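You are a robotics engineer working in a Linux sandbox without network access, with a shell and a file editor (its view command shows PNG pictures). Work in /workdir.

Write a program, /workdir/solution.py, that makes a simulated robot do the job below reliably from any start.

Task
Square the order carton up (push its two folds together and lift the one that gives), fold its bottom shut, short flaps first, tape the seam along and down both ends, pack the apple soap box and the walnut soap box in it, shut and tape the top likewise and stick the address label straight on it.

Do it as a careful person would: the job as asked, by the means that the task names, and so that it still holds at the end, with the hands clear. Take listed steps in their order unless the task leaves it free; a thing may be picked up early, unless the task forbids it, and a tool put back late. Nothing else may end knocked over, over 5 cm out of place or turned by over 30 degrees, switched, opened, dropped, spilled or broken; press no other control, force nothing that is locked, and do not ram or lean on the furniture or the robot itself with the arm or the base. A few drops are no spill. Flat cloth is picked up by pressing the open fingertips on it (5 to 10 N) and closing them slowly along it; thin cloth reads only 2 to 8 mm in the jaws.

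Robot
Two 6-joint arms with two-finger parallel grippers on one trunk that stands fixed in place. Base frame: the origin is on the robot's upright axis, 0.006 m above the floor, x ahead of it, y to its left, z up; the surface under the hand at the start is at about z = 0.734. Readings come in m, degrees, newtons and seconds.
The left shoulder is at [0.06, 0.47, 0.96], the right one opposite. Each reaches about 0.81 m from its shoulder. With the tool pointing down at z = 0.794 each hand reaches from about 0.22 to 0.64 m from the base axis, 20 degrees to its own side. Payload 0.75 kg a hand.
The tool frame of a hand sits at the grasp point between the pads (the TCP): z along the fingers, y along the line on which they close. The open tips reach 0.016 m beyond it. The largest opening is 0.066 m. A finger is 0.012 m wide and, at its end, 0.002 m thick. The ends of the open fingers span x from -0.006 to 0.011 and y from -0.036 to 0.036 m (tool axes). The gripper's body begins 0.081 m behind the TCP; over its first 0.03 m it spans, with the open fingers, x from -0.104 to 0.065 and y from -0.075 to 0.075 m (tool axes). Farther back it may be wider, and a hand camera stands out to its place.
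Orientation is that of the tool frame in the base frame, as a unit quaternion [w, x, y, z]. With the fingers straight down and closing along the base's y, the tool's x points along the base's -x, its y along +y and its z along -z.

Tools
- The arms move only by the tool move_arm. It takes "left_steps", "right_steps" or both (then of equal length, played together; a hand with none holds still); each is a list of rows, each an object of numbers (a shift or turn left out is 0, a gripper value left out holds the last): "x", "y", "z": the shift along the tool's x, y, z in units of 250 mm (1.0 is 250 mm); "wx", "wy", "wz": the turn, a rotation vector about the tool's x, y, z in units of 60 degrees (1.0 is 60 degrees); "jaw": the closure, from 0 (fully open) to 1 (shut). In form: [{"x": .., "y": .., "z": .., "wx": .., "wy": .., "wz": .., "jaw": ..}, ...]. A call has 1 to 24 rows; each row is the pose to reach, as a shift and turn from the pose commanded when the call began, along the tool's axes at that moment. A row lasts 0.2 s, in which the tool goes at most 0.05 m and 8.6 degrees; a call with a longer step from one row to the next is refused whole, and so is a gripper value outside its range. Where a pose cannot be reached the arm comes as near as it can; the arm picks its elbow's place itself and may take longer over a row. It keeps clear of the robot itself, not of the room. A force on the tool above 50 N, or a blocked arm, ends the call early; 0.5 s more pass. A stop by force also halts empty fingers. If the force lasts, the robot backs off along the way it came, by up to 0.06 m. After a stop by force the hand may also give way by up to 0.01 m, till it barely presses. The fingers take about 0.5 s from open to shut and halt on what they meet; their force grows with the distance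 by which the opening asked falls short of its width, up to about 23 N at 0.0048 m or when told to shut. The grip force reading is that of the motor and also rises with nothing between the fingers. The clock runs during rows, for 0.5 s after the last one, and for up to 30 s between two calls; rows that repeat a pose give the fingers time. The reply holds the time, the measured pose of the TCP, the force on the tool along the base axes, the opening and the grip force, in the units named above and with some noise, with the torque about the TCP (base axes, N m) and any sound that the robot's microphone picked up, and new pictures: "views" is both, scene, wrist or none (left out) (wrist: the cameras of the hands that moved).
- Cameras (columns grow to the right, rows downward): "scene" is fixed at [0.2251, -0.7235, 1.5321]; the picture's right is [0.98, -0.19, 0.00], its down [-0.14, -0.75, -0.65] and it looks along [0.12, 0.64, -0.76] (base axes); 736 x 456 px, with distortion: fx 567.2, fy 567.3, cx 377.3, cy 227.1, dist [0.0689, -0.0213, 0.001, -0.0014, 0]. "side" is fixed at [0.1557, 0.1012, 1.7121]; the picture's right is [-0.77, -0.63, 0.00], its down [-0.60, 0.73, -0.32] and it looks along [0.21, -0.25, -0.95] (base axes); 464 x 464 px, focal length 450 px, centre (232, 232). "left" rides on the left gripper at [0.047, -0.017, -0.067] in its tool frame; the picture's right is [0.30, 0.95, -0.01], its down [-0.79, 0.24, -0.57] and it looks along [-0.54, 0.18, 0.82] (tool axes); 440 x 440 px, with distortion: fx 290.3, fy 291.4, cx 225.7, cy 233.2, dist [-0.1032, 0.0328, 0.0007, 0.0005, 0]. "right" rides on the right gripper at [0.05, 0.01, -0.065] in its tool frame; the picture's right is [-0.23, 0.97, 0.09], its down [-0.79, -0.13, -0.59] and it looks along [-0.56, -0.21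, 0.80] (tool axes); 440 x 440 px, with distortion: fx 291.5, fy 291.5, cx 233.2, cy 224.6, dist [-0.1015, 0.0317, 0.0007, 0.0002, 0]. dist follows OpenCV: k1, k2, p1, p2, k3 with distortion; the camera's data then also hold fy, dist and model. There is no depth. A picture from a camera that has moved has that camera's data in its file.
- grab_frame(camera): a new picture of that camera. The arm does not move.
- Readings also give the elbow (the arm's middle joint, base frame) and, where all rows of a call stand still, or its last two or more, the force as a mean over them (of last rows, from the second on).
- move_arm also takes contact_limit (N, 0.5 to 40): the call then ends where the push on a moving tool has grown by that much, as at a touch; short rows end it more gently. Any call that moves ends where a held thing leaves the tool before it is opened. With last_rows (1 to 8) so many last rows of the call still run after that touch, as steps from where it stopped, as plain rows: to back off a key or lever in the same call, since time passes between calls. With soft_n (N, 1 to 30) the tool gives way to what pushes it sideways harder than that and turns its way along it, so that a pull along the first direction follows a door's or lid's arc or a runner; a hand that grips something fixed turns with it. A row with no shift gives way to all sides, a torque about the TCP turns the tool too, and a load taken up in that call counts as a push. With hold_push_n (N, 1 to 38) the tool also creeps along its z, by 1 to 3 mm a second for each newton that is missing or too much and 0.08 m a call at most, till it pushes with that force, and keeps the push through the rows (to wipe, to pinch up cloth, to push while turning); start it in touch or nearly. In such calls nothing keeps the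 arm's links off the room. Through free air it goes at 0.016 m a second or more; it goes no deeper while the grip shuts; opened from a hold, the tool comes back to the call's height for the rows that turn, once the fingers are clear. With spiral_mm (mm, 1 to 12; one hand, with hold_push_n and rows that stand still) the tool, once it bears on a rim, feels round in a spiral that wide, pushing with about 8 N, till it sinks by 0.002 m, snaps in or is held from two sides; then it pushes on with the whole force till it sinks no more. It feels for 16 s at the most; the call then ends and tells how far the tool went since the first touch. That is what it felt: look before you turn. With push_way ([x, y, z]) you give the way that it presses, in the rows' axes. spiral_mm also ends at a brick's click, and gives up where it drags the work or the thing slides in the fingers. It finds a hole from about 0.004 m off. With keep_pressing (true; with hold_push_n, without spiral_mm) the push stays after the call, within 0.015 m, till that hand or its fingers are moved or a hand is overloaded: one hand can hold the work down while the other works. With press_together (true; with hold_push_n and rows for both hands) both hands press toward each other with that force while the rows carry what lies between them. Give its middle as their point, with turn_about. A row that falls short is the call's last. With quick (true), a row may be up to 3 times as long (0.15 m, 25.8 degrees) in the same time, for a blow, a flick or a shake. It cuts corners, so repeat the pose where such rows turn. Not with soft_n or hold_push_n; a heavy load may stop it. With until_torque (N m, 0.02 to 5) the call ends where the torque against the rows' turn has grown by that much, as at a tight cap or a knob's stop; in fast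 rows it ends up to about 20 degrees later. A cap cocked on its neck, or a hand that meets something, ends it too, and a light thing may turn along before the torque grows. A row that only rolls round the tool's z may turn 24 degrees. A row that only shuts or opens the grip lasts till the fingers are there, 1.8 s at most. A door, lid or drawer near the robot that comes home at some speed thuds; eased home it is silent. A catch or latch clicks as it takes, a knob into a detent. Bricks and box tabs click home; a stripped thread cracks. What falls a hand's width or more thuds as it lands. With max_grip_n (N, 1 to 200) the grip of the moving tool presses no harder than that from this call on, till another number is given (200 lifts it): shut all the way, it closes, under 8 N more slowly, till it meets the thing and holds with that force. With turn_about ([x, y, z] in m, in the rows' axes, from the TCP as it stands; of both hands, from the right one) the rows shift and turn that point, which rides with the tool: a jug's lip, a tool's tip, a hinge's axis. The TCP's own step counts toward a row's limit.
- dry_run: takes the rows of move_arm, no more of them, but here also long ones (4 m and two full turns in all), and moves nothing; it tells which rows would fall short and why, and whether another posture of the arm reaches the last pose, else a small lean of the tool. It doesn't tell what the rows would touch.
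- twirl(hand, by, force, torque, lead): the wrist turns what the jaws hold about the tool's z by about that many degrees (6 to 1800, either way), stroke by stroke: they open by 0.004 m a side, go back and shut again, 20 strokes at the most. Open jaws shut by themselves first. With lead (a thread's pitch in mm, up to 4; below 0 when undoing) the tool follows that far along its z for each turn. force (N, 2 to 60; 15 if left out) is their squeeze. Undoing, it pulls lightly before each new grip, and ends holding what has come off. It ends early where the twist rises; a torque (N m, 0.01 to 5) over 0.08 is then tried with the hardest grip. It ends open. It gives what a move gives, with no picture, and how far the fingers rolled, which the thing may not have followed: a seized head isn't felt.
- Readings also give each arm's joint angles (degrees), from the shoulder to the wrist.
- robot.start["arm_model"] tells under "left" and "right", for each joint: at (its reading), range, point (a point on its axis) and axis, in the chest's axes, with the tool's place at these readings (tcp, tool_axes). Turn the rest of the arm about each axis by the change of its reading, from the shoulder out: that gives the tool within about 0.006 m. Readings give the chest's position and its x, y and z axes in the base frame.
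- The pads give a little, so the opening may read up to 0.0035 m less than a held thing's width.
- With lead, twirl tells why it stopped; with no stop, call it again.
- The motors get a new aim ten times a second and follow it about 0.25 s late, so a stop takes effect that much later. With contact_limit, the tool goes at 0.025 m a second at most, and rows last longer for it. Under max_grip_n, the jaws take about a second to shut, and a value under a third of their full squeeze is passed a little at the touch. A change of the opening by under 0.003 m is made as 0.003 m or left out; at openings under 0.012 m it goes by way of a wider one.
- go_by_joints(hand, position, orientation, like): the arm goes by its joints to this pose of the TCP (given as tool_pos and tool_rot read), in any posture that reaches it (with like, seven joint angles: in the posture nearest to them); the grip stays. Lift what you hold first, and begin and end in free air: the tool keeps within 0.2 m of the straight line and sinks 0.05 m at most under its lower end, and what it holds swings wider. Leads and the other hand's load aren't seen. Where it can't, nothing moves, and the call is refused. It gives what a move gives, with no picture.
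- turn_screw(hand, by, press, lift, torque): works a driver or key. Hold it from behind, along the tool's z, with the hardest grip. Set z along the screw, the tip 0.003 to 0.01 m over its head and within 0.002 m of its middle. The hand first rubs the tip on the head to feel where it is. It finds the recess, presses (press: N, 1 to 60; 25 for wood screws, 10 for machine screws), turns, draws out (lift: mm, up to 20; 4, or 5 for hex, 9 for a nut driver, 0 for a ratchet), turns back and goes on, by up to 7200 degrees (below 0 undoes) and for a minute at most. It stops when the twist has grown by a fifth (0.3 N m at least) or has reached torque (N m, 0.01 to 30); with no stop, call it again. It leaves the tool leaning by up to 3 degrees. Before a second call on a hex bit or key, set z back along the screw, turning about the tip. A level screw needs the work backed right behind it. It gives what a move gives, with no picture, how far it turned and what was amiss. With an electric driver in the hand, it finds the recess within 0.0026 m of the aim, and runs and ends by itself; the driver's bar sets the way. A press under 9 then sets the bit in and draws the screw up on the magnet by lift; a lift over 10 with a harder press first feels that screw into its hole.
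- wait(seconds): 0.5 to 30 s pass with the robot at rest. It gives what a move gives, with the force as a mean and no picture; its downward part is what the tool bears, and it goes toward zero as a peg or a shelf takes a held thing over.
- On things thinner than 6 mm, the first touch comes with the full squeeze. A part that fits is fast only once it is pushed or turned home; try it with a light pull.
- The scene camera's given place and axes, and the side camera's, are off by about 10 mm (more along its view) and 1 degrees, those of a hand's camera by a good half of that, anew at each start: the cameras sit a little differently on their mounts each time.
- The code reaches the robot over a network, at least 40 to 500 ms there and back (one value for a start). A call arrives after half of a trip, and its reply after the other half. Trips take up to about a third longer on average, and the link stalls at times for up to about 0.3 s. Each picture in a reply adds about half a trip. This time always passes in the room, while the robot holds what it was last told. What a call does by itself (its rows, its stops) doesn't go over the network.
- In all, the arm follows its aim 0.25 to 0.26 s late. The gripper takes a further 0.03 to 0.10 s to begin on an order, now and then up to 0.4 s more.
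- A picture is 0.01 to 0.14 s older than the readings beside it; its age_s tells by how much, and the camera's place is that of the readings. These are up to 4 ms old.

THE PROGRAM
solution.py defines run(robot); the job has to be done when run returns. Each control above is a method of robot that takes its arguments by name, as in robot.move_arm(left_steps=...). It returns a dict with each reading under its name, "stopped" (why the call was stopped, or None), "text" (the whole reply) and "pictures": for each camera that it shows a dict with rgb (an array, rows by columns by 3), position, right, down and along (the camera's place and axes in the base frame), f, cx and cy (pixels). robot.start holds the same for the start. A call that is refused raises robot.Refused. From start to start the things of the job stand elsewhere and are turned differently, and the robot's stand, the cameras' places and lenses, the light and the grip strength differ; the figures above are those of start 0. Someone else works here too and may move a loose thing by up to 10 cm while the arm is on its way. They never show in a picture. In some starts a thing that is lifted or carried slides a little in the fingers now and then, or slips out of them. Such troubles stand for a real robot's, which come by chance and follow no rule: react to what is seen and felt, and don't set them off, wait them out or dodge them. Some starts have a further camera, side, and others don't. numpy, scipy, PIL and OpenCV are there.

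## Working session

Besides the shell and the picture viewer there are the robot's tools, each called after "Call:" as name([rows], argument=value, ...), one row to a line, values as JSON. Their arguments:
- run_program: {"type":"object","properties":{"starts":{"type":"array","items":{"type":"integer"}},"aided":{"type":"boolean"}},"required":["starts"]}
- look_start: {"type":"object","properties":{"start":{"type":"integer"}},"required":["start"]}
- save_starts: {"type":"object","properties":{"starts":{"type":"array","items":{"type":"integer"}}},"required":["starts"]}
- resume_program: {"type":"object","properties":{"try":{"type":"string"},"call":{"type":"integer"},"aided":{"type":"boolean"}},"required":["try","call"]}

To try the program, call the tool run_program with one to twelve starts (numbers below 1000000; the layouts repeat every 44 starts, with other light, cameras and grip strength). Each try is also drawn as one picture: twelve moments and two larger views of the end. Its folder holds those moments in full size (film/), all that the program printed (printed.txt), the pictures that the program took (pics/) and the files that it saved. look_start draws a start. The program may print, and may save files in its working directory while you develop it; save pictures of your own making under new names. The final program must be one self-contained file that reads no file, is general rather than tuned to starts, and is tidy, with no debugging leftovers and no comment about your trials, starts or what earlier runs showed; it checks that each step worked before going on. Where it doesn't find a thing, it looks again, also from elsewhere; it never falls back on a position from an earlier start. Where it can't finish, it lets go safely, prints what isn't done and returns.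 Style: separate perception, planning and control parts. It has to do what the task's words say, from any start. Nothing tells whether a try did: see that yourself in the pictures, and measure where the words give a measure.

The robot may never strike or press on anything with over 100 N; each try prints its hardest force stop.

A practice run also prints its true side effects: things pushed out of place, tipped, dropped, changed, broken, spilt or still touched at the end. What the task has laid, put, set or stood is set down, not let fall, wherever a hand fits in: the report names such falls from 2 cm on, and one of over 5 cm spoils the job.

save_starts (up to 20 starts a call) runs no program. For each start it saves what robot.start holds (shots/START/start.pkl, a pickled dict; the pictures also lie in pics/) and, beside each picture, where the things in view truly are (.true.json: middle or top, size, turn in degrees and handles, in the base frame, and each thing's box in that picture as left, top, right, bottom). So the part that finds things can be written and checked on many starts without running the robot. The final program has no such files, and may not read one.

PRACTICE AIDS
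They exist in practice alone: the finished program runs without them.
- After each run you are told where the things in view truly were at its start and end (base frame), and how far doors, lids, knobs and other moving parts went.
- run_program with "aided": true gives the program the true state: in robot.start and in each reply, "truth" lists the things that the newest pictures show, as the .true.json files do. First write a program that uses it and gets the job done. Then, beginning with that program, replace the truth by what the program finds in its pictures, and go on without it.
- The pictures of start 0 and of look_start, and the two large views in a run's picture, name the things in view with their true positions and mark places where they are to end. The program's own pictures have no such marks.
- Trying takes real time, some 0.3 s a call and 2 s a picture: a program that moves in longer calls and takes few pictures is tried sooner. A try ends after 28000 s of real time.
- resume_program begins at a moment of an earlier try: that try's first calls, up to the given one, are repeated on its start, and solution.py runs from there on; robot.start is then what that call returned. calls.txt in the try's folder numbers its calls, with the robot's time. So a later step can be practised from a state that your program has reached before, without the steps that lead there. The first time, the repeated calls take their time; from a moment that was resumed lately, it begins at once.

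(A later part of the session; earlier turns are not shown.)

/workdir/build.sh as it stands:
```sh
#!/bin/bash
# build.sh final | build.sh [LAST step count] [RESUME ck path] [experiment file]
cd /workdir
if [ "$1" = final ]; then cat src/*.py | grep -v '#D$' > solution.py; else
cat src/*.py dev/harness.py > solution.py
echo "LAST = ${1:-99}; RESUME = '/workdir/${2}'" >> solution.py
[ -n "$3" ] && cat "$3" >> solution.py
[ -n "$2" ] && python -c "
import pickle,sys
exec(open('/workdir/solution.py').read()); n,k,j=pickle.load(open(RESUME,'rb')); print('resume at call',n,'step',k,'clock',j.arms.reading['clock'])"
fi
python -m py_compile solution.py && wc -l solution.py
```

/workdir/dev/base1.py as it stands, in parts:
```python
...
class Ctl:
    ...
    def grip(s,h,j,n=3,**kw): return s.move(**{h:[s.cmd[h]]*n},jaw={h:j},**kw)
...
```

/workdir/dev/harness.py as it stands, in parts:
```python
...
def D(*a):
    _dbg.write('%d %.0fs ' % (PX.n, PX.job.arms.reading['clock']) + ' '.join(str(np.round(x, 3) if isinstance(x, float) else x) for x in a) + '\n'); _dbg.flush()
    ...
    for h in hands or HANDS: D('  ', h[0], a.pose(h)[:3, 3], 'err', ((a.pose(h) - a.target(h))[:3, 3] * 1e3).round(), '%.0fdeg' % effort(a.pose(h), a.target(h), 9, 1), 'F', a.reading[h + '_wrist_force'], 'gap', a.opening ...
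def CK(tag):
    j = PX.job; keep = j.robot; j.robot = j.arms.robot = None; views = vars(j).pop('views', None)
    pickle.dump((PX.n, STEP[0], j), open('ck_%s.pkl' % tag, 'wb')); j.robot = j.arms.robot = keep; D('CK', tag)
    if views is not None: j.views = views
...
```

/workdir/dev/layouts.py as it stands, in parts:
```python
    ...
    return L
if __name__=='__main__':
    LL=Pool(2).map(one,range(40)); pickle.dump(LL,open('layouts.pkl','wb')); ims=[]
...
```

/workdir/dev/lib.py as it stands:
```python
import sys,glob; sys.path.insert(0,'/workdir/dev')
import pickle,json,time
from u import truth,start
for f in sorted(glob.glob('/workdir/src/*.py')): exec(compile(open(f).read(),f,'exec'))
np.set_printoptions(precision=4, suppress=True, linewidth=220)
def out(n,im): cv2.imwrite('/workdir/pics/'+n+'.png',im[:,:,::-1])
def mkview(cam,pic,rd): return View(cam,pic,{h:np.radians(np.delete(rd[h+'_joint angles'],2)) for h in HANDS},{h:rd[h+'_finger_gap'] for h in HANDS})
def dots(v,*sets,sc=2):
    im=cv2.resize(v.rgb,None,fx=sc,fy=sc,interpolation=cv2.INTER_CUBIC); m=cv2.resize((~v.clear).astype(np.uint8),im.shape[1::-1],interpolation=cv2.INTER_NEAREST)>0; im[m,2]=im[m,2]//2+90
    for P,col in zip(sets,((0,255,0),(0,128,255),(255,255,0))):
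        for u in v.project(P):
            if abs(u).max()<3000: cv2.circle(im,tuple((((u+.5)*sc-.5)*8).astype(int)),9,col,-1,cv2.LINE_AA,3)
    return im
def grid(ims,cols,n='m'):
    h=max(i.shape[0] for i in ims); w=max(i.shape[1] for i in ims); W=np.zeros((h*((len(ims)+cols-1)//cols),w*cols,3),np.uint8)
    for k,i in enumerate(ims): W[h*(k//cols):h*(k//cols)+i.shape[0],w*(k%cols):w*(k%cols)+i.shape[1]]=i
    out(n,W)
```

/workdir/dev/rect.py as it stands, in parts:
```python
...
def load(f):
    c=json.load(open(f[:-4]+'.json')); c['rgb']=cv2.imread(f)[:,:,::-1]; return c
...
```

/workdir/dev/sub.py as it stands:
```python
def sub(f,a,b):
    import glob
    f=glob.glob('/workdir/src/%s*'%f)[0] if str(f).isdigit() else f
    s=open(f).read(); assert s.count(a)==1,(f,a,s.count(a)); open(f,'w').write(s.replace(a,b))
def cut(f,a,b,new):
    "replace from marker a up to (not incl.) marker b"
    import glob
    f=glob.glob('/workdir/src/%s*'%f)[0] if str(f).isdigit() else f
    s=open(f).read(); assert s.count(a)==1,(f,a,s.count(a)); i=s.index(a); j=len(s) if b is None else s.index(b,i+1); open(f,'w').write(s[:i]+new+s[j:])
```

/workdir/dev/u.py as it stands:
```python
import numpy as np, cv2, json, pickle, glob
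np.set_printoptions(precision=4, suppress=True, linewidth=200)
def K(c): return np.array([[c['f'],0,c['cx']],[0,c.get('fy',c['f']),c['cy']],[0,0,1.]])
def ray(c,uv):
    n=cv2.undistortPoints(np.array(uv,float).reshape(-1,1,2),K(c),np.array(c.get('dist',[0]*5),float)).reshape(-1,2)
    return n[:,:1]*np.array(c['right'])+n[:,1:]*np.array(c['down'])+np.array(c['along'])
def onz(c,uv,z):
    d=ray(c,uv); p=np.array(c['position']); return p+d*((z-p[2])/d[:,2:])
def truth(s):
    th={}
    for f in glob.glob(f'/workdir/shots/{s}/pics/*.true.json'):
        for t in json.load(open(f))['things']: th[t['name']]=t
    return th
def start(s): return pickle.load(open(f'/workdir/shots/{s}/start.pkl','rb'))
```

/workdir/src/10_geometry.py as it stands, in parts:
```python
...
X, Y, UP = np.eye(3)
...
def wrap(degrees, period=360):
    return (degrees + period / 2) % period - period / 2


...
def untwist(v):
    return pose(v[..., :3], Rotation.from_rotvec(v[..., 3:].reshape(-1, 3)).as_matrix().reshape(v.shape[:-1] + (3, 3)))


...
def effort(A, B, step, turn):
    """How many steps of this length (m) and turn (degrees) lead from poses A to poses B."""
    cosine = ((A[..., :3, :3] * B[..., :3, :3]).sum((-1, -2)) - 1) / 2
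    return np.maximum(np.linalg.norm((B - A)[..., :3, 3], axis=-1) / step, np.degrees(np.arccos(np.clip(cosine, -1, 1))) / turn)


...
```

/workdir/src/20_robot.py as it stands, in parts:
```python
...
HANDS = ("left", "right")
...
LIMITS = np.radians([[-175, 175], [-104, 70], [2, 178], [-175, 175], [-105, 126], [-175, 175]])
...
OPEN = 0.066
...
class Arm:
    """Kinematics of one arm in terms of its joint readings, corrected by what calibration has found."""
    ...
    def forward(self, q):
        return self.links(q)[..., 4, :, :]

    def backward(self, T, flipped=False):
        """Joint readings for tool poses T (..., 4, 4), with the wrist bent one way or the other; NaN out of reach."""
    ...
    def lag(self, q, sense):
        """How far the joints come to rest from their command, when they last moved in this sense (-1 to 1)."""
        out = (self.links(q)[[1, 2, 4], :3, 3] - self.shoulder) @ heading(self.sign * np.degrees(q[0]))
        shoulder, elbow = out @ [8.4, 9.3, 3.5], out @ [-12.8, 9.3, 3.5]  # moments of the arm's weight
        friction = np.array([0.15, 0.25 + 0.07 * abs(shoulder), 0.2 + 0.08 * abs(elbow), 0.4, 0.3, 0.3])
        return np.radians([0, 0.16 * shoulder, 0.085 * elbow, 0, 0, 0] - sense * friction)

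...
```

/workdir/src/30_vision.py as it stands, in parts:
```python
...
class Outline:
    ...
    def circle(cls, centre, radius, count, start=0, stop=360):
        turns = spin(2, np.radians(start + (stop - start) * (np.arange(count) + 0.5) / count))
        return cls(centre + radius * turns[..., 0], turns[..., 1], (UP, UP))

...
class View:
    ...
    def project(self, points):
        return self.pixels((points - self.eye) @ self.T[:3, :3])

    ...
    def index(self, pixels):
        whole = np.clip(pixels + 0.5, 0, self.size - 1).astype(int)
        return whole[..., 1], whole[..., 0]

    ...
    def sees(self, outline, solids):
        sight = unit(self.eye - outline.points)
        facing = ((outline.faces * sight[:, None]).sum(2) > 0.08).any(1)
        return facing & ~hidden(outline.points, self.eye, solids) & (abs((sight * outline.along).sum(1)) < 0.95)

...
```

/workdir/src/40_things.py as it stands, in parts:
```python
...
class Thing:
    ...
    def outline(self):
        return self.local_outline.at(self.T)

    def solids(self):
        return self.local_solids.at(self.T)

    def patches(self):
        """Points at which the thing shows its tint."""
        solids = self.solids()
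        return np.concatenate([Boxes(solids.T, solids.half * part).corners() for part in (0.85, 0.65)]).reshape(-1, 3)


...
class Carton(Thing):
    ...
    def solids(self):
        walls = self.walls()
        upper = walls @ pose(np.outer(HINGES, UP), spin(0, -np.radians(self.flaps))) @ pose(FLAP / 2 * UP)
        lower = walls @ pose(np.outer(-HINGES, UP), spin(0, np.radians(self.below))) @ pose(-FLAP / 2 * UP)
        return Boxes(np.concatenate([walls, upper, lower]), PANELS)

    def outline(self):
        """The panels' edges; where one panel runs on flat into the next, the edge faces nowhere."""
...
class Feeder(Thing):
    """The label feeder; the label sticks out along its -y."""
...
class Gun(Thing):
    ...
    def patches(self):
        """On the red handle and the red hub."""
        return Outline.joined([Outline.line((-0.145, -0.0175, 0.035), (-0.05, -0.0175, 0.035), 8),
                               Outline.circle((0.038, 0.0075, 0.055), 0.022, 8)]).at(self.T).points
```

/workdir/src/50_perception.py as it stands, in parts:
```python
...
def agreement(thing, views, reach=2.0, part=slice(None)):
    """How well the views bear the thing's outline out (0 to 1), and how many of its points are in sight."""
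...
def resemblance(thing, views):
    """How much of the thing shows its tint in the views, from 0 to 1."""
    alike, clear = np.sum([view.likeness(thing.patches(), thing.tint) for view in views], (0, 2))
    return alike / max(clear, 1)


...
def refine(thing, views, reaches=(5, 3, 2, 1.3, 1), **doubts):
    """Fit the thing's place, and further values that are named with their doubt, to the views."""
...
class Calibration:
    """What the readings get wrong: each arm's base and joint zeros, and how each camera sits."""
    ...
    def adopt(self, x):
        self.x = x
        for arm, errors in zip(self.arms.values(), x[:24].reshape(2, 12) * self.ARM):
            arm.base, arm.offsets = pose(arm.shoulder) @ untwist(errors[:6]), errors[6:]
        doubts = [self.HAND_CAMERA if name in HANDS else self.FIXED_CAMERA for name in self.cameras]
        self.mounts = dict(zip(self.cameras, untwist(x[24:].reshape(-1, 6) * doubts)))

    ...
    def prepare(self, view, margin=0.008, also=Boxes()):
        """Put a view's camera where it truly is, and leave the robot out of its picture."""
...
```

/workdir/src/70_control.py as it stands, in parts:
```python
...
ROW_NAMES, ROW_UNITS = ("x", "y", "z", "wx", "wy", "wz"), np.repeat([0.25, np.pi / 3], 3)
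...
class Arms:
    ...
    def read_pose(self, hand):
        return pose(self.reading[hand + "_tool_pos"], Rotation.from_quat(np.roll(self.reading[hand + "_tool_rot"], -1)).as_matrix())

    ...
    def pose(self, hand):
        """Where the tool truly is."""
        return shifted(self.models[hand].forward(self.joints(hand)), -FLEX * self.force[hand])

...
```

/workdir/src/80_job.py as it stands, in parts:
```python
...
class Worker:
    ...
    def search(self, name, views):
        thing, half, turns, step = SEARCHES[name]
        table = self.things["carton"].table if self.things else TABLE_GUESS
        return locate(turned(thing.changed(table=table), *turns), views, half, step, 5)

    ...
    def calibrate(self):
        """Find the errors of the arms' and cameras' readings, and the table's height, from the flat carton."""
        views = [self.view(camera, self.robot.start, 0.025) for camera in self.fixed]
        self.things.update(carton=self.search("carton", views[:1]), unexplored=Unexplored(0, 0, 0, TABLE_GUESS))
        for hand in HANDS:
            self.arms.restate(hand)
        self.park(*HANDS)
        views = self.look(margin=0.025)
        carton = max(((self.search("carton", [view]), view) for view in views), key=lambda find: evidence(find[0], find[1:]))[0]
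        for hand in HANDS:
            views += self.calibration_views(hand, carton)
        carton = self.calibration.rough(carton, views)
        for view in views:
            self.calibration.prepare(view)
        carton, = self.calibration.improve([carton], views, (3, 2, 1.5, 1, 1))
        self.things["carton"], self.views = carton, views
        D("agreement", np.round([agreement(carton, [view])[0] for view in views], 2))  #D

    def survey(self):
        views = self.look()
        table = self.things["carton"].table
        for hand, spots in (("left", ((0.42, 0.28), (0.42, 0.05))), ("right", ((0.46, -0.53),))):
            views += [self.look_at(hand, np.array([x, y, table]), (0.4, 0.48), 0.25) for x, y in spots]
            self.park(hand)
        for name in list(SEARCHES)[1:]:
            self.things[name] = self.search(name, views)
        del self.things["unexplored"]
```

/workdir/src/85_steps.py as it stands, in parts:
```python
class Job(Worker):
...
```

View /workdir/pics/m.png

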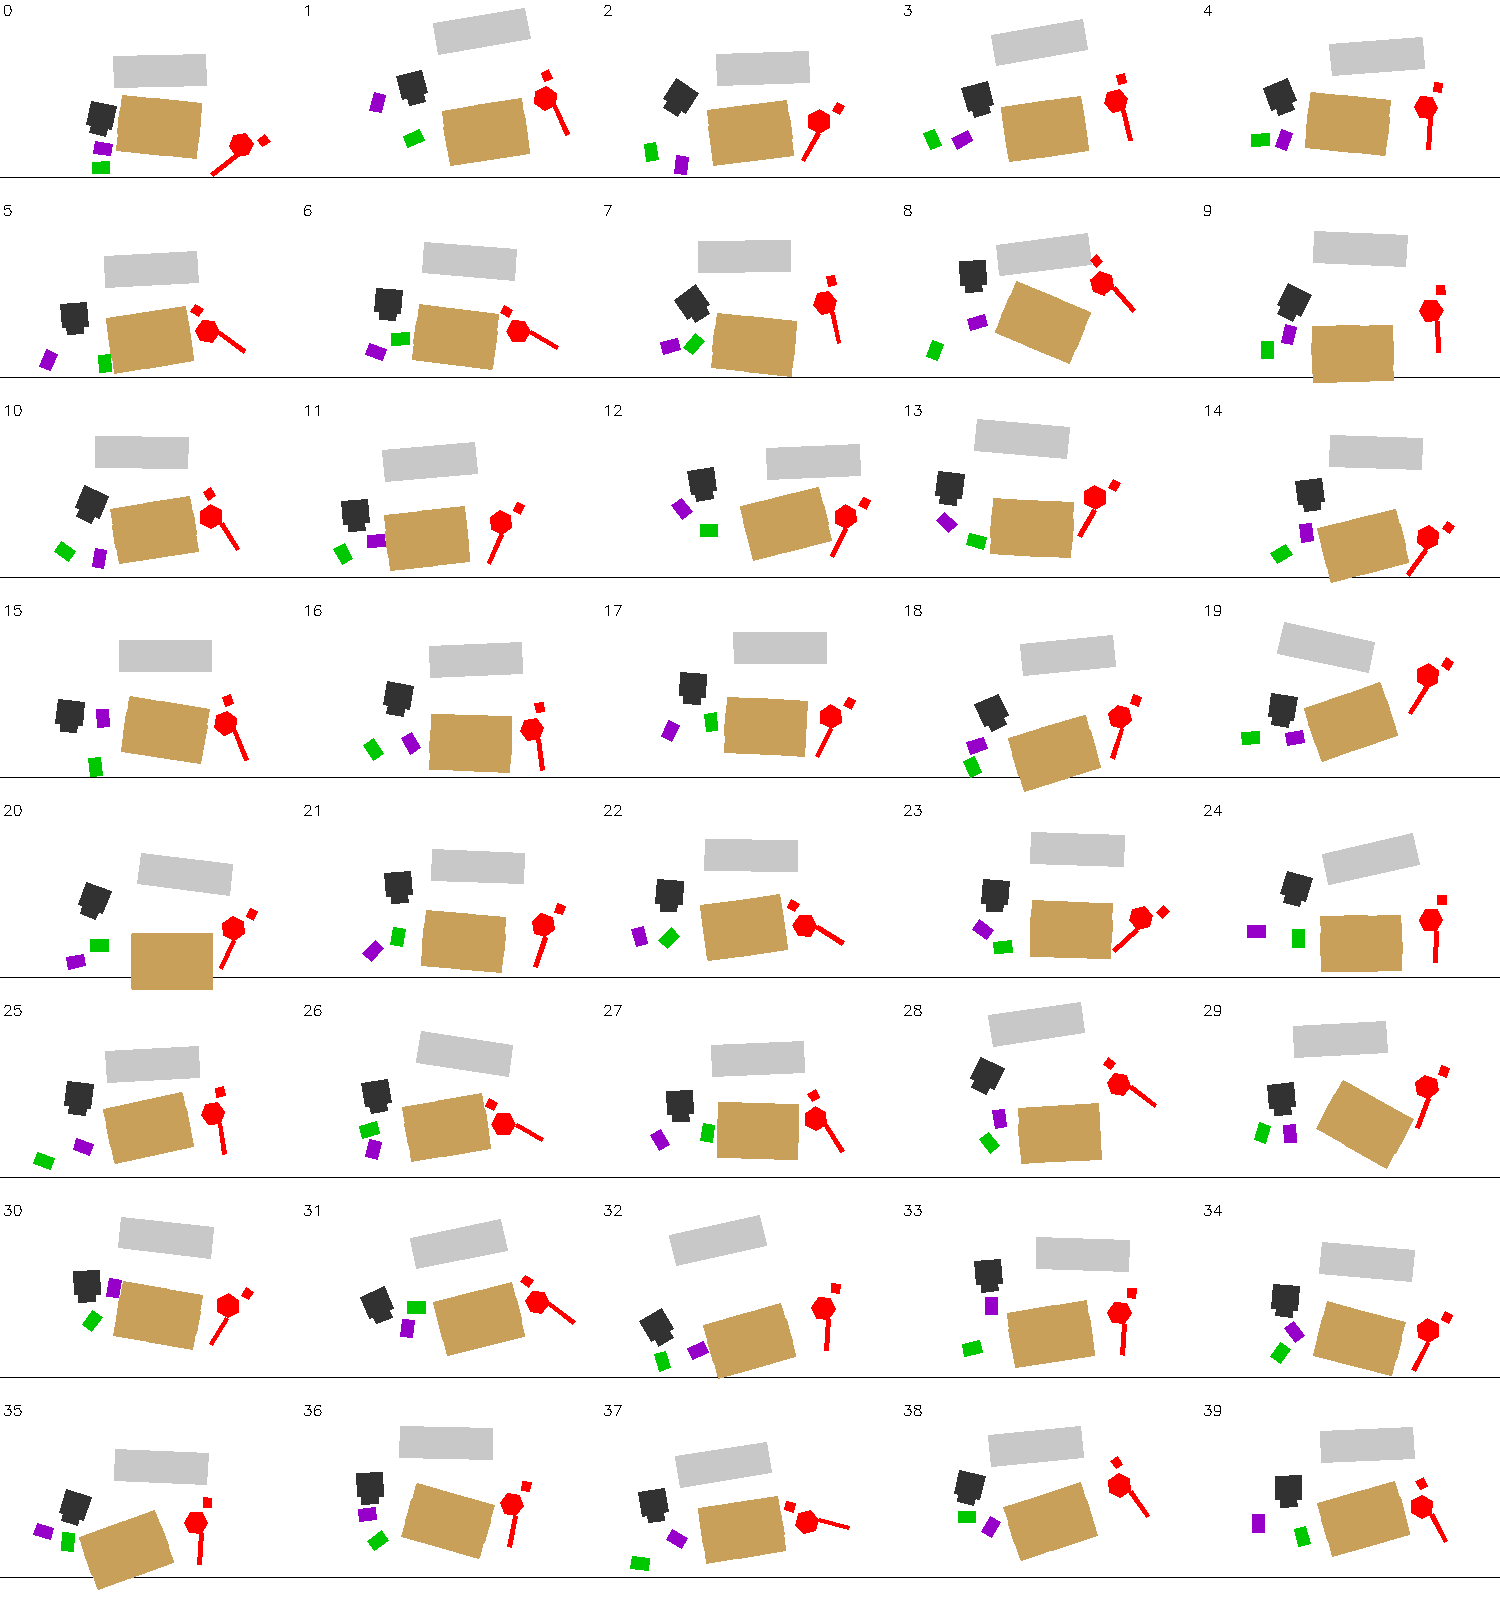

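```bash
cd /workdir/dev && cat > mockbot.py <<'E'
from lib import *
import lib
class Bot:
    class Refused(Exception): pass
    def __init__(s,n):
        s.d=dict(start(n),text='',stopped=None); s.start=dict(s.d); s.n=0; s.grip={h:0 for h in HANDS}
        s.q={h:np.radians(np.delete(s.d[h+'_joint angles'],2)) for h in HANDS}; s.aim={h:Arm(h).forward(s.q[h]) for h in HANDS}
    def put(s,h,T):
        A=Arm(h); q=min((A.backward(T,f) for f in(0,1)),key=lambda q:abs(q-s.q[h]).sum())
        assert np.isfinite(q).all() and (q>LIMITS[:,0]).all() and (q<LIMITS[:,1]).all(),(h,np.degrees(q))
        s.q[h]=q=np.clip(s.q[h],q+A.lag(q,np.ones(6)),q+A.lag(q,-np.ones(6))); T=A.forward(q)
        s.d.update({h+'_tool_pos':list(T[:3,3]),h+'_tool_rot':np.roll(Rotation.from_matrix(T[:3,:3]).as_quat(),1),h+'_joint angles':list(np.insert(np.degrees(q),2,0))})
    def move_arm(s,**k):
        s.n+=1
        for h in HANDS:
            T0=s.aim[h]
            for r in k.get(h+'_steps',[]):
                T=T0@untwist(np.array([r[a] for a in ROW_NAMES])*ROW_UNITS); assert effort(s.aim[h],T,.05,8.6)<=1; s.aim[h]=T; s.put(h,T); n=len(k[h+'_steps']); s.d[h+'_finger_gap']=max(OPEN*(1-r['jaw']),s.grip[h])
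        s.d['clock']+=.2*n+.7
        return dict(s.d)
    def go_by_joints(s,hand,position,orientation,like): s.aim[hand]=pose(position,Rotation.from_quat(np.roll(orientation,-1)).as_matrix()); s.d['clock']+=.8; return dict(s.d)
    def grab_frame(s,camera): return dict(s.d)
    def wait(s,seconds): s.d['clock']+=seconds; return dict(s.d)
for f in('D','TR','ST','CK','CMP','DRAW'): setattr(lib,f,lambda *a,**k:None)
if __name__=='__main__':
    for s in map(int,sys.argv[1:]):
        b=Bot(s); j=Job(b); t0=time.time(); j.calibration.rough=lambda c,v:c; j.calibration.improve=lambda t,*a:t
        j.calibrate(); print(s,b.d['clock'],time.time()-t0); j.survey(); print(s,b.d['clock'],time.time()-t0)
E
python mockbot.py 3 19
```

```text
Traceback (most recent call last):
  File "/workdir/dev/mockbot.py", line 28, in <module>
    j.calibrate(); print(s,b.d['clock'],time.time()-t0); j.survey(); print(s,b.d['clock'],time.time()-t0)
    ~~~~~~~~~~~^^
  File "/workdir/src/80_job.py", line 90, in calibrate
    views += self.calibration_views(hand, carton)
             ~~~~~~~~~~~~~~~~~~~~~~^^^^^^^^^^^^^^
  File "/workdir/src/80_job.py", line 67, in calibration_views
    postures = np.array([motion.q[0][0] for motion in self.planner.feasible(
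                                                      ~~~~~~~~~~~~~~~~~~~~~^
  File "/workdir/src/60_planning.py", line 111, in feasible
    motion.cost += self.postures(motion)
                   ~~~~~~~~~~~~~^^^^^^^^
  File "/workdir/src/60_planning.py", line 83, in postures
    motion.q.append(both[flipped])
                    ~~~~^^^^^^^^^
TypeError: list indices must be integers or slices, not numpy.bool
```

```bash
cd /workdir/dev && python -c "
from sub import *
sub(60,'flipped = costs[1] < costs[0]','flipped = int(costs[1] < costs[0])')
sub(60,'''            motion.flipped.append(flipped)
''','')
sub(60,'motion.q, motion.flipped = [], []','motion.q = []')
sub(60,'self.q = self.flipped = None','self.q = None')
"; python mockbot.py 3 19 && ../build.sh
```

```text
3 74.7 3.4384407997131348
3 94.4 9.681644439697266
19 83.6 3.244065761566162
19 97.89999999999999 9.658545732498169
1339 solution.py
```

```bash
cd /workdir/dev && python - <<'E'
from sub import *
sub('harness.py',"def CK(tag):",'''def DRAW(tag, views, *things):
    ims = []
    for v in views:
        im = v.rgb.copy(); im[~v.clear, 2] = im[~v.clear, 2] // 2 + 70; P = np.vstack([t.outline().points[v.sees(t.outline(), t.solids())] for t in things]); u = v.project(P)
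        lo, hi = np.clip(u.min(0) - 25, 0, v.size - 60).astype(int), np.clip(u.max(0) + 25, 60, v.size).astype(int); sc = 500 / (hi - lo).max()
        im = cv2.warpAffine(im, np.array([[sc, 0, -sc * lo[0]], [0, sc, -sc * lo[1]]]), (500, 500), flags=cv2.INTER_CUBIC)
        for p in (u - lo) * sc:
            if abs(p).max() < 3000: cv2.circle(im, tuple((p * 8).astype(int)), 7, (0, 255, 0), -1, cv2.LINE_AA, 3)
        cv2.putText(im, '%d %s' % (PX.n, tag), (3, 15), 0, .5, (255, 255, 255)); ims.append(im)
    cv2.imwrite('d%03d_%s.jpg' % (PX.n, tag), np.hstack(ims)[:, :, ::-1])
TRUE = {'carton': 'order carton', 'feeder': 'label feeder', 'gun': 'red tape gun', 'apple': 'apple soap box', 'walnut': 'walnut soap box'}
def CMP(name, t, views):
    g = PX.truth.get(TRUE.get(name)); o = ''
    if g and (TRUE[name] in PX.fresh or name == 'feeder'):
        C = t.solids().T[[0, 2], :3, 3] if name == 'carton' else [t.place + UP * g['size'][2] / 2]
        o = ('err', min(((c - g['centre']) * 1e3 for c in C), key=np.linalg.norm).round(), '%.1f' % wrap(t.yaw - g['yaw'], 180))
    D('  see', name, {k: round(float(v), 3 if k in 'xytable' else 1) for k, v in vars(t).items() if np.isscalar(v)}, 'agr', [(round(float(a), 2), int(n)) for a, n in (agreement(t, [v]) for v in views)], 'res %.2f' % resemblance(t, views), *o); DRAW(name, views, t)
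def CK(tag):''')
sub(80,'''            self.things[name] = self.search(name, views)
''','''            self.things[name] = self.search(name, views)
            CMP(name, self.things[name], views)  #D
''')
sub(80,'''        D("agreement", np.round([agreement(carton, [view])[0] for view in views], 2))  #D''','''        CMP("carton", carton, views)  #D''')
sub(80,'self.things["carton"], self.views = carton, views','self.things["carton"] = carton')
E
../build.sh
```

```text
1357 solution.py
```

Call:
run_program(starts=[3,19], aided=true)

```text
start 3: the program ran to its end; ended at 98 s after 52 calls; force stops 0; side effects: none; picture: runs/042_start3/film.png
truly, at the start (base frame, m): order carton middle [0.403, -0.085, 0.739], turned -82.0 degrees; apple soap box middle [0.366, 0.352, 0.752], turned -157.0 degrees; order carton inside top [0.359, -0.091, 0.816], turned -82.0 degrees; walnut soap box middle [0.364, 0.217, 0.752], turned 119.0 degrees; address label middle [0.533, 0.14, 0.813], turned -75.0 degrees; order carton left bottom flap middle [0.314, -0.062, 0.746], turned to 0.0 degrees (shut 90.0, open 0.0); order carton left wall middle [0.398, -0.05, 0.746], turned to 2.0 degrees (shut 90.0, open 0.0); order carton front bottom flap middle [0.316, -0.098, 0.739], turned to 0.0 degrees (shut 90.0, open 0.0); order carton left top flap middle [0.482, -0.038, 0.746], turned to 0.0 degrees (shut 90.0, open 0.0); order carton front top flap middle [0.491, -0.072, 0.739], turned to 0.0 degrees (shut 90.0, open 0.0); order carton back bottom flap middle [0.337, -0.246, 0.748], turned to 0.0 degrees (shut 90.0, open 0.0); order carton back wall middle [0.425, -0.233, 0.748], turned to 178.0 degrees (shut 90.0, open 0.0); label feeder middle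 [0.558, 0.146, 0.775], turned -75.0 degrees; order carton right bottom flap middle [0.346, -0.28, 0.742], turned to -0.0 degrees (shut 90.0, open 0.0); order carton right wall middle [0.43, -0.268, 0.742], turned to 2.0 degrees (shut 90.0, open 0.0); order carton back top flap middle [0.513, -0.22, 0.748], turned to 0.0 degrees (shut 90.0, open 0.0)
truly, at the end (base frame, m): order carton middle [0.403, -0.085, 0.739], turned -82.0 degrees; apple soap box middle [0.366, 0.352, 0.752], turned -157.0 degrees; order carton inside top [0.359, -0.091, 0.816], turned -82.0 degrees; walnut soap box middle [0.364, 0.217, 0.752], turned 119.0 degrees; address label middle [0.533, 0.14, 0.813], turned -75.0 degrees; red tape gun middle [0.504, -0.495, 0.766], turned 11.0 degrees; order carton right bottom flap middle [0.346, -0.28, 0.742], turned to -0.0 degrees (shut 90.0, open 0.0); order carton back bottom flap middle [0.337, -0.246, 0.748], turned to 0.0 degrees (shut 90.0, open 0.0); order carton right wall middle [0.43, -0.268, 0.742], turned to 2.0 degrees (shut 90.0, open 0.0); order carton back wall middle [0.425, -0.233, 0.748], turned to 178.0 degrees (shut 90.0, open 0.0)
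truly, parts that move: order carton left bottom flap turns from 90 (shut) to 0 (open) degrees: 0 at the start, 0 to 0 on the way, 0 at the end; order carton left wall turns from 90 (shut) to 0 (open) degrees: 2 at the start, 2 to 2 on the way, 2 at the end; order carton front bottom flap turns from 90 (shut) to 0 (open) degrees: 0 at the start, 0 to 0 on the way, 0 at the end; order carton left top flap turns from 90 (shut) to 0 (open) degrees: 0 at the start, 0 to 0 on the way, 0 at the end; order carton front top flap turns from 90 (shut) to 0 (open) degrees: 0 at the start, 0 to 0 on the way, 0 at the end; order carton back bottom flap turns from 90 (shut) to 0 (open) degrees: 0 at the start, 0 to 0 on the way, 0 at the end; order carton back wall turns from 90 (shut) to 0 (open) degrees: 178 at the start, 178 to 178 on the way, 178 at the end; order carton right bottom flap turns from 90 (shut) to 0 (open) degrees: -0 at the start, -0 to -0 on the way, -0 at the end
clock 98 calls 52 cpu 12

start 19: the program ran to its end; ended at 108 s after 56 calls; force stops 0; side effects: none; picture: runs/042_start19/film.png
truly, at the start (base frame, m): order carton middle [0.421, -0.115, 0.733], turned -71.0 degrees; apple soap box middle [0.374, 0.269, 0.746], turned -87.0 degrees; order carton inside top [0.379, -0.13, 0.81], turned -71.0 degrees; walnut soap box middle [0.372, 0.069, 0.746], turned -80.0 degrees; address label middle [0.484, 0.128, 0.806], turned -99.0 degrees; order carton left wall middle [0.409, -0.082, 0.739], turned to 2.0 degrees (shut 90.0, open 0.0); order carton left bottom flap middle [0.329, -0.11, 0.739], turned to 0.0 degrees (shut 90.0, open 0.0); order carton front bottom flap middle [0.337, -0.145, 0.733], turned to 0.0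 degrees (shut 90.0, open 0.0); order carton back wall middle [0.47, -0.257, 0.742], turned to 178.0 degrees (shut 90.0, open 0.0); order carton back bottom flap middle [0.387, -0.286, 0.742], turned to 0.0 degrees (shut 90.0, open 0.0); order carton left top flap middle [0.489, -0.054, 0.739], turned to 0.0 degrees (shut 90.0, open 0.0); order carton front top flap middle [0.504, -0.086, 0.733], turned to 0.0 degrees (shut 90.0, open 0.0); label feeder middle [0.509, 0.124, 0.769], turned -99.0 degrees; order carton back top flap middle [0.554, -0.227, 0.742], turned to 0.0 degrees (shut 90.0, open 0.0); carton leaflet middle [0.809, -0.079, 0.864], turned -102.0 degrees
truly, at the end (base frame, m): order carton middle [0.421, -0.115, 0.733], turned -71.0 degrees; apple soap box middle [0.374, 0.269, 0.746], turned -87.0 degrees; order carton inside top [0.379, -0.13, 0.81], turned -71.0 degrees; walnut soap box middle [0.372, 0.069, 0.746], turned -80.0 degrees; address label middle [0.484, 0.128, 0.806], turned -99.0 degrees; order carton back bottom flap middle [0.387, -0.286, 0.742], turned to 0.0 degrees (shut 90.0, open 0.0)
truly, parts that move: order carton left wall turns from 90 (shut) to 0 (open) degrees: 2 at the start, 2 to 2 on the way, 2 at the end; order carton left bottom flap turns from 90 (shut) to 0 (open) degrees: 0 at the start, 0 to 0 on the way, 0 at the end; order carton front bottom flap turns from 90 (shut) to 0 (open) degrees: 0 at the start, 0 to 0 on the way, 0 at the end; order carton back wall turns from 90 (shut) to 0 (open) degrees: 178 at the start, 178 to 178 on the way, 178 at the end; order carton back bottom flap turns from 90 (shut) to 0 (open) degrees: 0 at the start, 0 to 0 on the way, 0 at the end; order carton left top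 flap turns from 90 (shut) to 0 (open) degrees: 0 at the start, 0 to 0 on the way, 0 at the end; order carton front top flap turns from 90 (shut) to 0 (open) degrees: 0 at the start, 0 to 0 on the way, 0 at the end; order carton back top flap turns from 90 (shut) to 0 (open) degrees: 0 at the start, 0 to 0 on the way, 0 at the end
clock 108 calls 56 cpu 12
```

```bash
cd /workdir; cut -c1-420 runs/042_start*/dbg.txt; cat dev/mont.py; cat > dev/v.py <<'E'
import sys,glob,cv2,numpy as np,os
# v.py cols size pattern... : tiles of 500px debug strips (pattern[:i,j] picks tiles), newest run by default
cols,size=int(sys.argv[1]),int(sys.argv[2]); ims=[]; last=sorted(glob.glob('/workdir/runs/*'))[-1].split('/')[-1][:3]
for p in sys.argv[3:]:
    p,_,k=p.partition(':')
    for f in sorted(glob.glob('/workdir/runs/'+(p if '/' in p else last+'*/d'+p)+'*.jpg')):
        im=cv2.imread(f); T=[im[:,i:i+500] for i in range(0,im.shape[1],500)]; ims+=[T[int(i)] for i in k.split(',') if int(i)<len(T)] if k else T
W=np.zeros((size*((len(ims)+cols-1)//cols),size*cols,3),np.uint8)
for k,i in enumerate(ims): W[size*(k//cols):size*(k//cols+1),size*(k%cols):size*(k%cols+1)]=cv2.resize(i,(size,size),interpolation=cv2.INTER_AREA)
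cv2.imwrite('/workdir/pics/m.png',W); print(len(ims),'tiles')
E
```

```text
0 0s ===== 0 calibrate
44 90s   see carton {'x': 0.418, 'y': -0.118, 'yaw': -70.6, 'table': 0.73} agr [(0.78, 249), (0.87, 263), (0.86, 250), (0.7, 183), (0.75, 242), (0.79, 295), (0.88, 180), (0.89, 212), (0.91, 134), (0.78, 161), (0.8, 242), (0.85, 202), (0.87, 198), (0.83, 176), (0.89, 205), (0.9, 142)] res 1.00 err [-3. -3. -1.] 0.4
44 90s CK 1
44 90s ===== 1 survey
56 108s   see leaflet {'x': 0.809, 'y': -0.081, 'yaw': -102.6, 'table': 0.73} agr [(0.48, 106), (0.69, 120), (0.96, 36), (0.83, 77), (0.57, 16)] res 0.57
56 108s   see feeder {'x': 0.227, 'y': 0.547, 'yaw': -76.0, 'table': 0.73} agr [(0.0, 0), (0.1, 20), (0.13, 27), (0.0, 0), (0.0, 0)] res 0.00 err [-282.  423.   -1.] 23.0
56 108s   see gun {'x': 0.616, 'y': -0.538, 'yaw': -32.6, 'table': 0.73} agr [(0.6, 114), (0.51, 22), (0.0, 0), (0.76, 56), (0.68, 93)] res 0.97
56 108s   see apple {'x': 0.374, 'y': 0.266, 'yaw': -86.5, 'table': 0.73} agr [(0.67, 78), (0.53, 96), (0.73, 92), (0.8, 68), (0.0, 0)] res 0.78 err [-0. -3. -1.] 0.5
56 108s   see walnut {'x': 0.371, 'y': 0.066, 'yaw': -80.2, 'table': 0.73} agr [(0.51, 74), (0.83, 68), (0.77, 28), (0.74, 96), (0.0, 0)] res 0.63 err [-1. -3. -1.] -0.2
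56 108s CK 2
0 0s ===== 0 calibrate
40 79s   see carton {'x': 0.401, 'y': -0.086, 'yaw': -81.6, 'table': 0.738} agr [(0.84, 248), (0.94, 256), (0.8, 237), (0.77, 185), (0.82, 207), (0.92, 210), (0.91, 136), (0.8, 204), (0.93, 181), (0.76, 195), (0.85, 124), (0.81, 151), (0.67, 207), (0.71, 147), (0.73, 200), (0.81, 188)] res 0.91 err [-2. -1.  1.] 0.4
40 79s CK 1
40 79s ===== 1 survey
52 98s   see leaflet {'x': 0.83, 'y': -0.138, 'yaw': -81.7, 'table': 0.738} agr [(0.58, 120), (0.49, 98), (0.0, 0), (0.79, 13), (0.84, 19)] res 0.62
52 98s   see feeder {'x': 0.571, 'y': 0.148, 'yaw': -157.0, 'table': 0.738} agr [(0.24, 190), (0.32, 128), (0.16, 58), (0.24, 164), (0.0, 0)] res 0.21 err [13.  2.  1.] -82.0
52 98s   see gun {'x': 0.5, 'y': -0.491, 'yaw': 9.5, 'table': 0.738} agr [(0.52, 21), (0.71, 153), (0.0, 0), (0.77, 25), (0.46, 145)] res 0.95 err [-4.  4.  1.] -1.5
52 98s   see apple {'x': 0.365, 'y': 0.352, 'yaw': 23.1, 'table': 0.738} agr [(0.8, 96), (0.76, 68), (0.91, 52), (0.0, 0), (0.0, 0)] res 0.85 err [-1.  0.  1.] 0.1
52 98s   see walnut {'x': 0.362, 'y': 0.218, 'yaw': -61.5, 'table': 0.738} agr [(0.8, 96), (0.77, 68), (0.72, 62), (0.95, 21), (0.0, 0)] res 0.79 err [-2.  1.  1.] -0.5
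52 98s CK 2
import sys,glob
from PIL import Image, ImageDraw
# mont.py out cols scale files...
out,cols,sc=sys.argv[1],int(sys.argv[2]),float(sys.argv[3]); fs=sys.argv[4:]
ims=[]
for f in fs:
    crop=None
    if '@' in f: f,c=f.split('@'); crop=tuple(map(int,c.split(',')))
    im=Image.open(f).convert('RGB')
    if crop: im=im.crop(crop)
    im=im.resize((int(im.width*sc),int(im.height*sc)),Image.LANCZOS); ImageDraw.Draw(im).text((3,3),'/'.join(f.split('/')[-3::2]),fill=(0,255,255)); ims.append(im)
w=max(i.width for i in ims);h=max(i.height for i in ims)
W=Image.new('RGB',(w*min(cols,len(ims)),h*((len(ims)+cols-1)//cols)))
for k,i in enumerate(ims): W.paste(i,(w*(k%cols),h*(k//cols)))
W.save('/workdir/pics/'+out+'.png')
```

```bash
cd /workdir/dev; cat >> lib.py <<'E'
def readlog(run):
    L=[]
    with open(glob.glob(f'/workdir/runs/{run}*/log.pkl')[0] if '_' not in str(run) else f'/workdir/runs/{run}/log.pkl','rb') as f:
        while True:
            try: L.append(pickle.load(f))
            except EOFError: return L
def logview(e,x=None):
    cal=Calibration(e['cams']); cal.adopt(e['cal'] if x is None else x); v=mkview(e['cam'],dict(e['pic'],rgb=cv2.imdecode(e['pic']['rgb'],1)),e['read']); v.n=e['n']
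    v.truth={t['name'].replace('order carton ',''):t for t in e['truth'] or []}; v.cal=cal; v.things={}; v.force=e['force']
    for n,(c,d) in e['things'].items(): t=v.things[n]=object.__new__(globals()[c]); vars(t).update(d)
    return cal.prepare(v)
def logviews(run,a=0,b=9999): return [logview(e) for e in readlog(run) if 'cam' in e and a<=e['n']<=b]
def over(v,*things,size=400,pad=25):
    im=v.rgb.copy(); im[~v.clear,2]=im[~v.clear,2]//2+70; P=np.vstack([t.outline().points[v.sees(t.outline(),t.solids())] for t in things]); u=v.project(P)
    lo,hi=np.clip(u.min(0)-pad,0,v.size-60).astype(int),np.clip(u.max(0)+pad,60,v.size).astype(int); sc=size/(hi-lo).max()
    im=cv2.warpAffine(im,np.array([[sc,0,-sc*lo[0]],[0,sc,-sc*lo[1]]]),(size,size),flags=cv2.INTER_CUBIC)
    for p in (u-lo)*sc:
        if abs(p).max()<3000: cv2.circle(im,tuple((p*8).astype(int)),7,(0,255,0),-1,cv2.LINE_AA,3)
    return im
import types; sys.modules['sol']=sys.modules[__name__]
E
cat > t1.py <<'E'
from lib import *
ims=[]
for r,f in(('042_start3',Feeder(.557,.146,-75,.738)),('042_start19',Feeder(.508,.121,-99,.73))):
    V=logviews(r)[-5:-1]; f=refine(f,V); print(vars(f))
    for v in V:
        ims.append(over(v,f,size=380)); L=np.log(v.rgb[v.index(v.project(f.patches()))]+15.); print(v.name,agreement(f,[v]),np.c_[L[:,1]-L[:,0],L[:,2]-L[:,1],L[:,1]][:8].round(2).tolist()[::2])
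grid(ims,4)
E
python t1.py
```

```text
{'x': np.float64(0.5557346029734419), 'y': np.float64(0.1463591175570521), 'yaw': np.float64(-75.10088790189663), 'table': 0.738}
scene (np.float64(0.7691852318312593), np.int64(167)) [[-0.09, -0.01, 4.98], [-0.09, -0.03, 5.3], [-0.18, -0.02, 3.83], [-0.18, 0.0, 3.85]]
side (np.float64(0.7730398774147034), np.int64(128)) [[0.02, 0.02, 4.87], [0.03, 0.01, 4.78], [0.03, 0.02, 4.73], [0.01, 0.01, 4.76]]
left (np.float64(0.5716033050979393), np.int64(69)) [[-0.23, 0.0, 3.74], [-0.44, -0.12, 3.58], [-0.04, 0.01, 5.24], [-0.42, -0.28, 3.5]]
left (np.float64(0.8565252350597847), np.int64(164)) [[-0.07, 0.07, 4.25], [-0.43, -0.09, 3.83], [-0.04, 0.02, 5.38], [-0.0, 0.0, 5.59]]
{'x': np.float64(0.5060238505147677), 'y': np.float64(0.12157572487654301), 'yaw': np.float64(-99.07067049736855), 'table': 0.73}
scene (np.float64(0.30853850582996045), np.int64(166)) [[-0.54, -0.33, 3.47], [-0.59, -0.47, 3.47], [-0.02, -0.06, 5.28], [0.01, -0.01, 5.6]]
side (np.float64(0.8038044884091332), np.int64(168)) [[-0.02, 0.01, 5.45], [-0.01, 0.0, 5.45], [-0.12, 0.07, 3.99], [-0.04, 0.01, 4.22]]
left (np.float64(0.6549578182032851), np.int64(122)) [[-0.21, -0.05, 3.76], [-0.52, -0.28, 3.37], [-0.02, -0.02, 5.4], [0.0, -0.04, 5.48]]
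left (np.float64(0.7558420850084974), np.int64(154)) [[-0.14, 0.02, 3.97], [-0.07, 0.0, 4.64], [-0.0, -0.03, 5.57], [0.0, -0.03, 5.57]]
```

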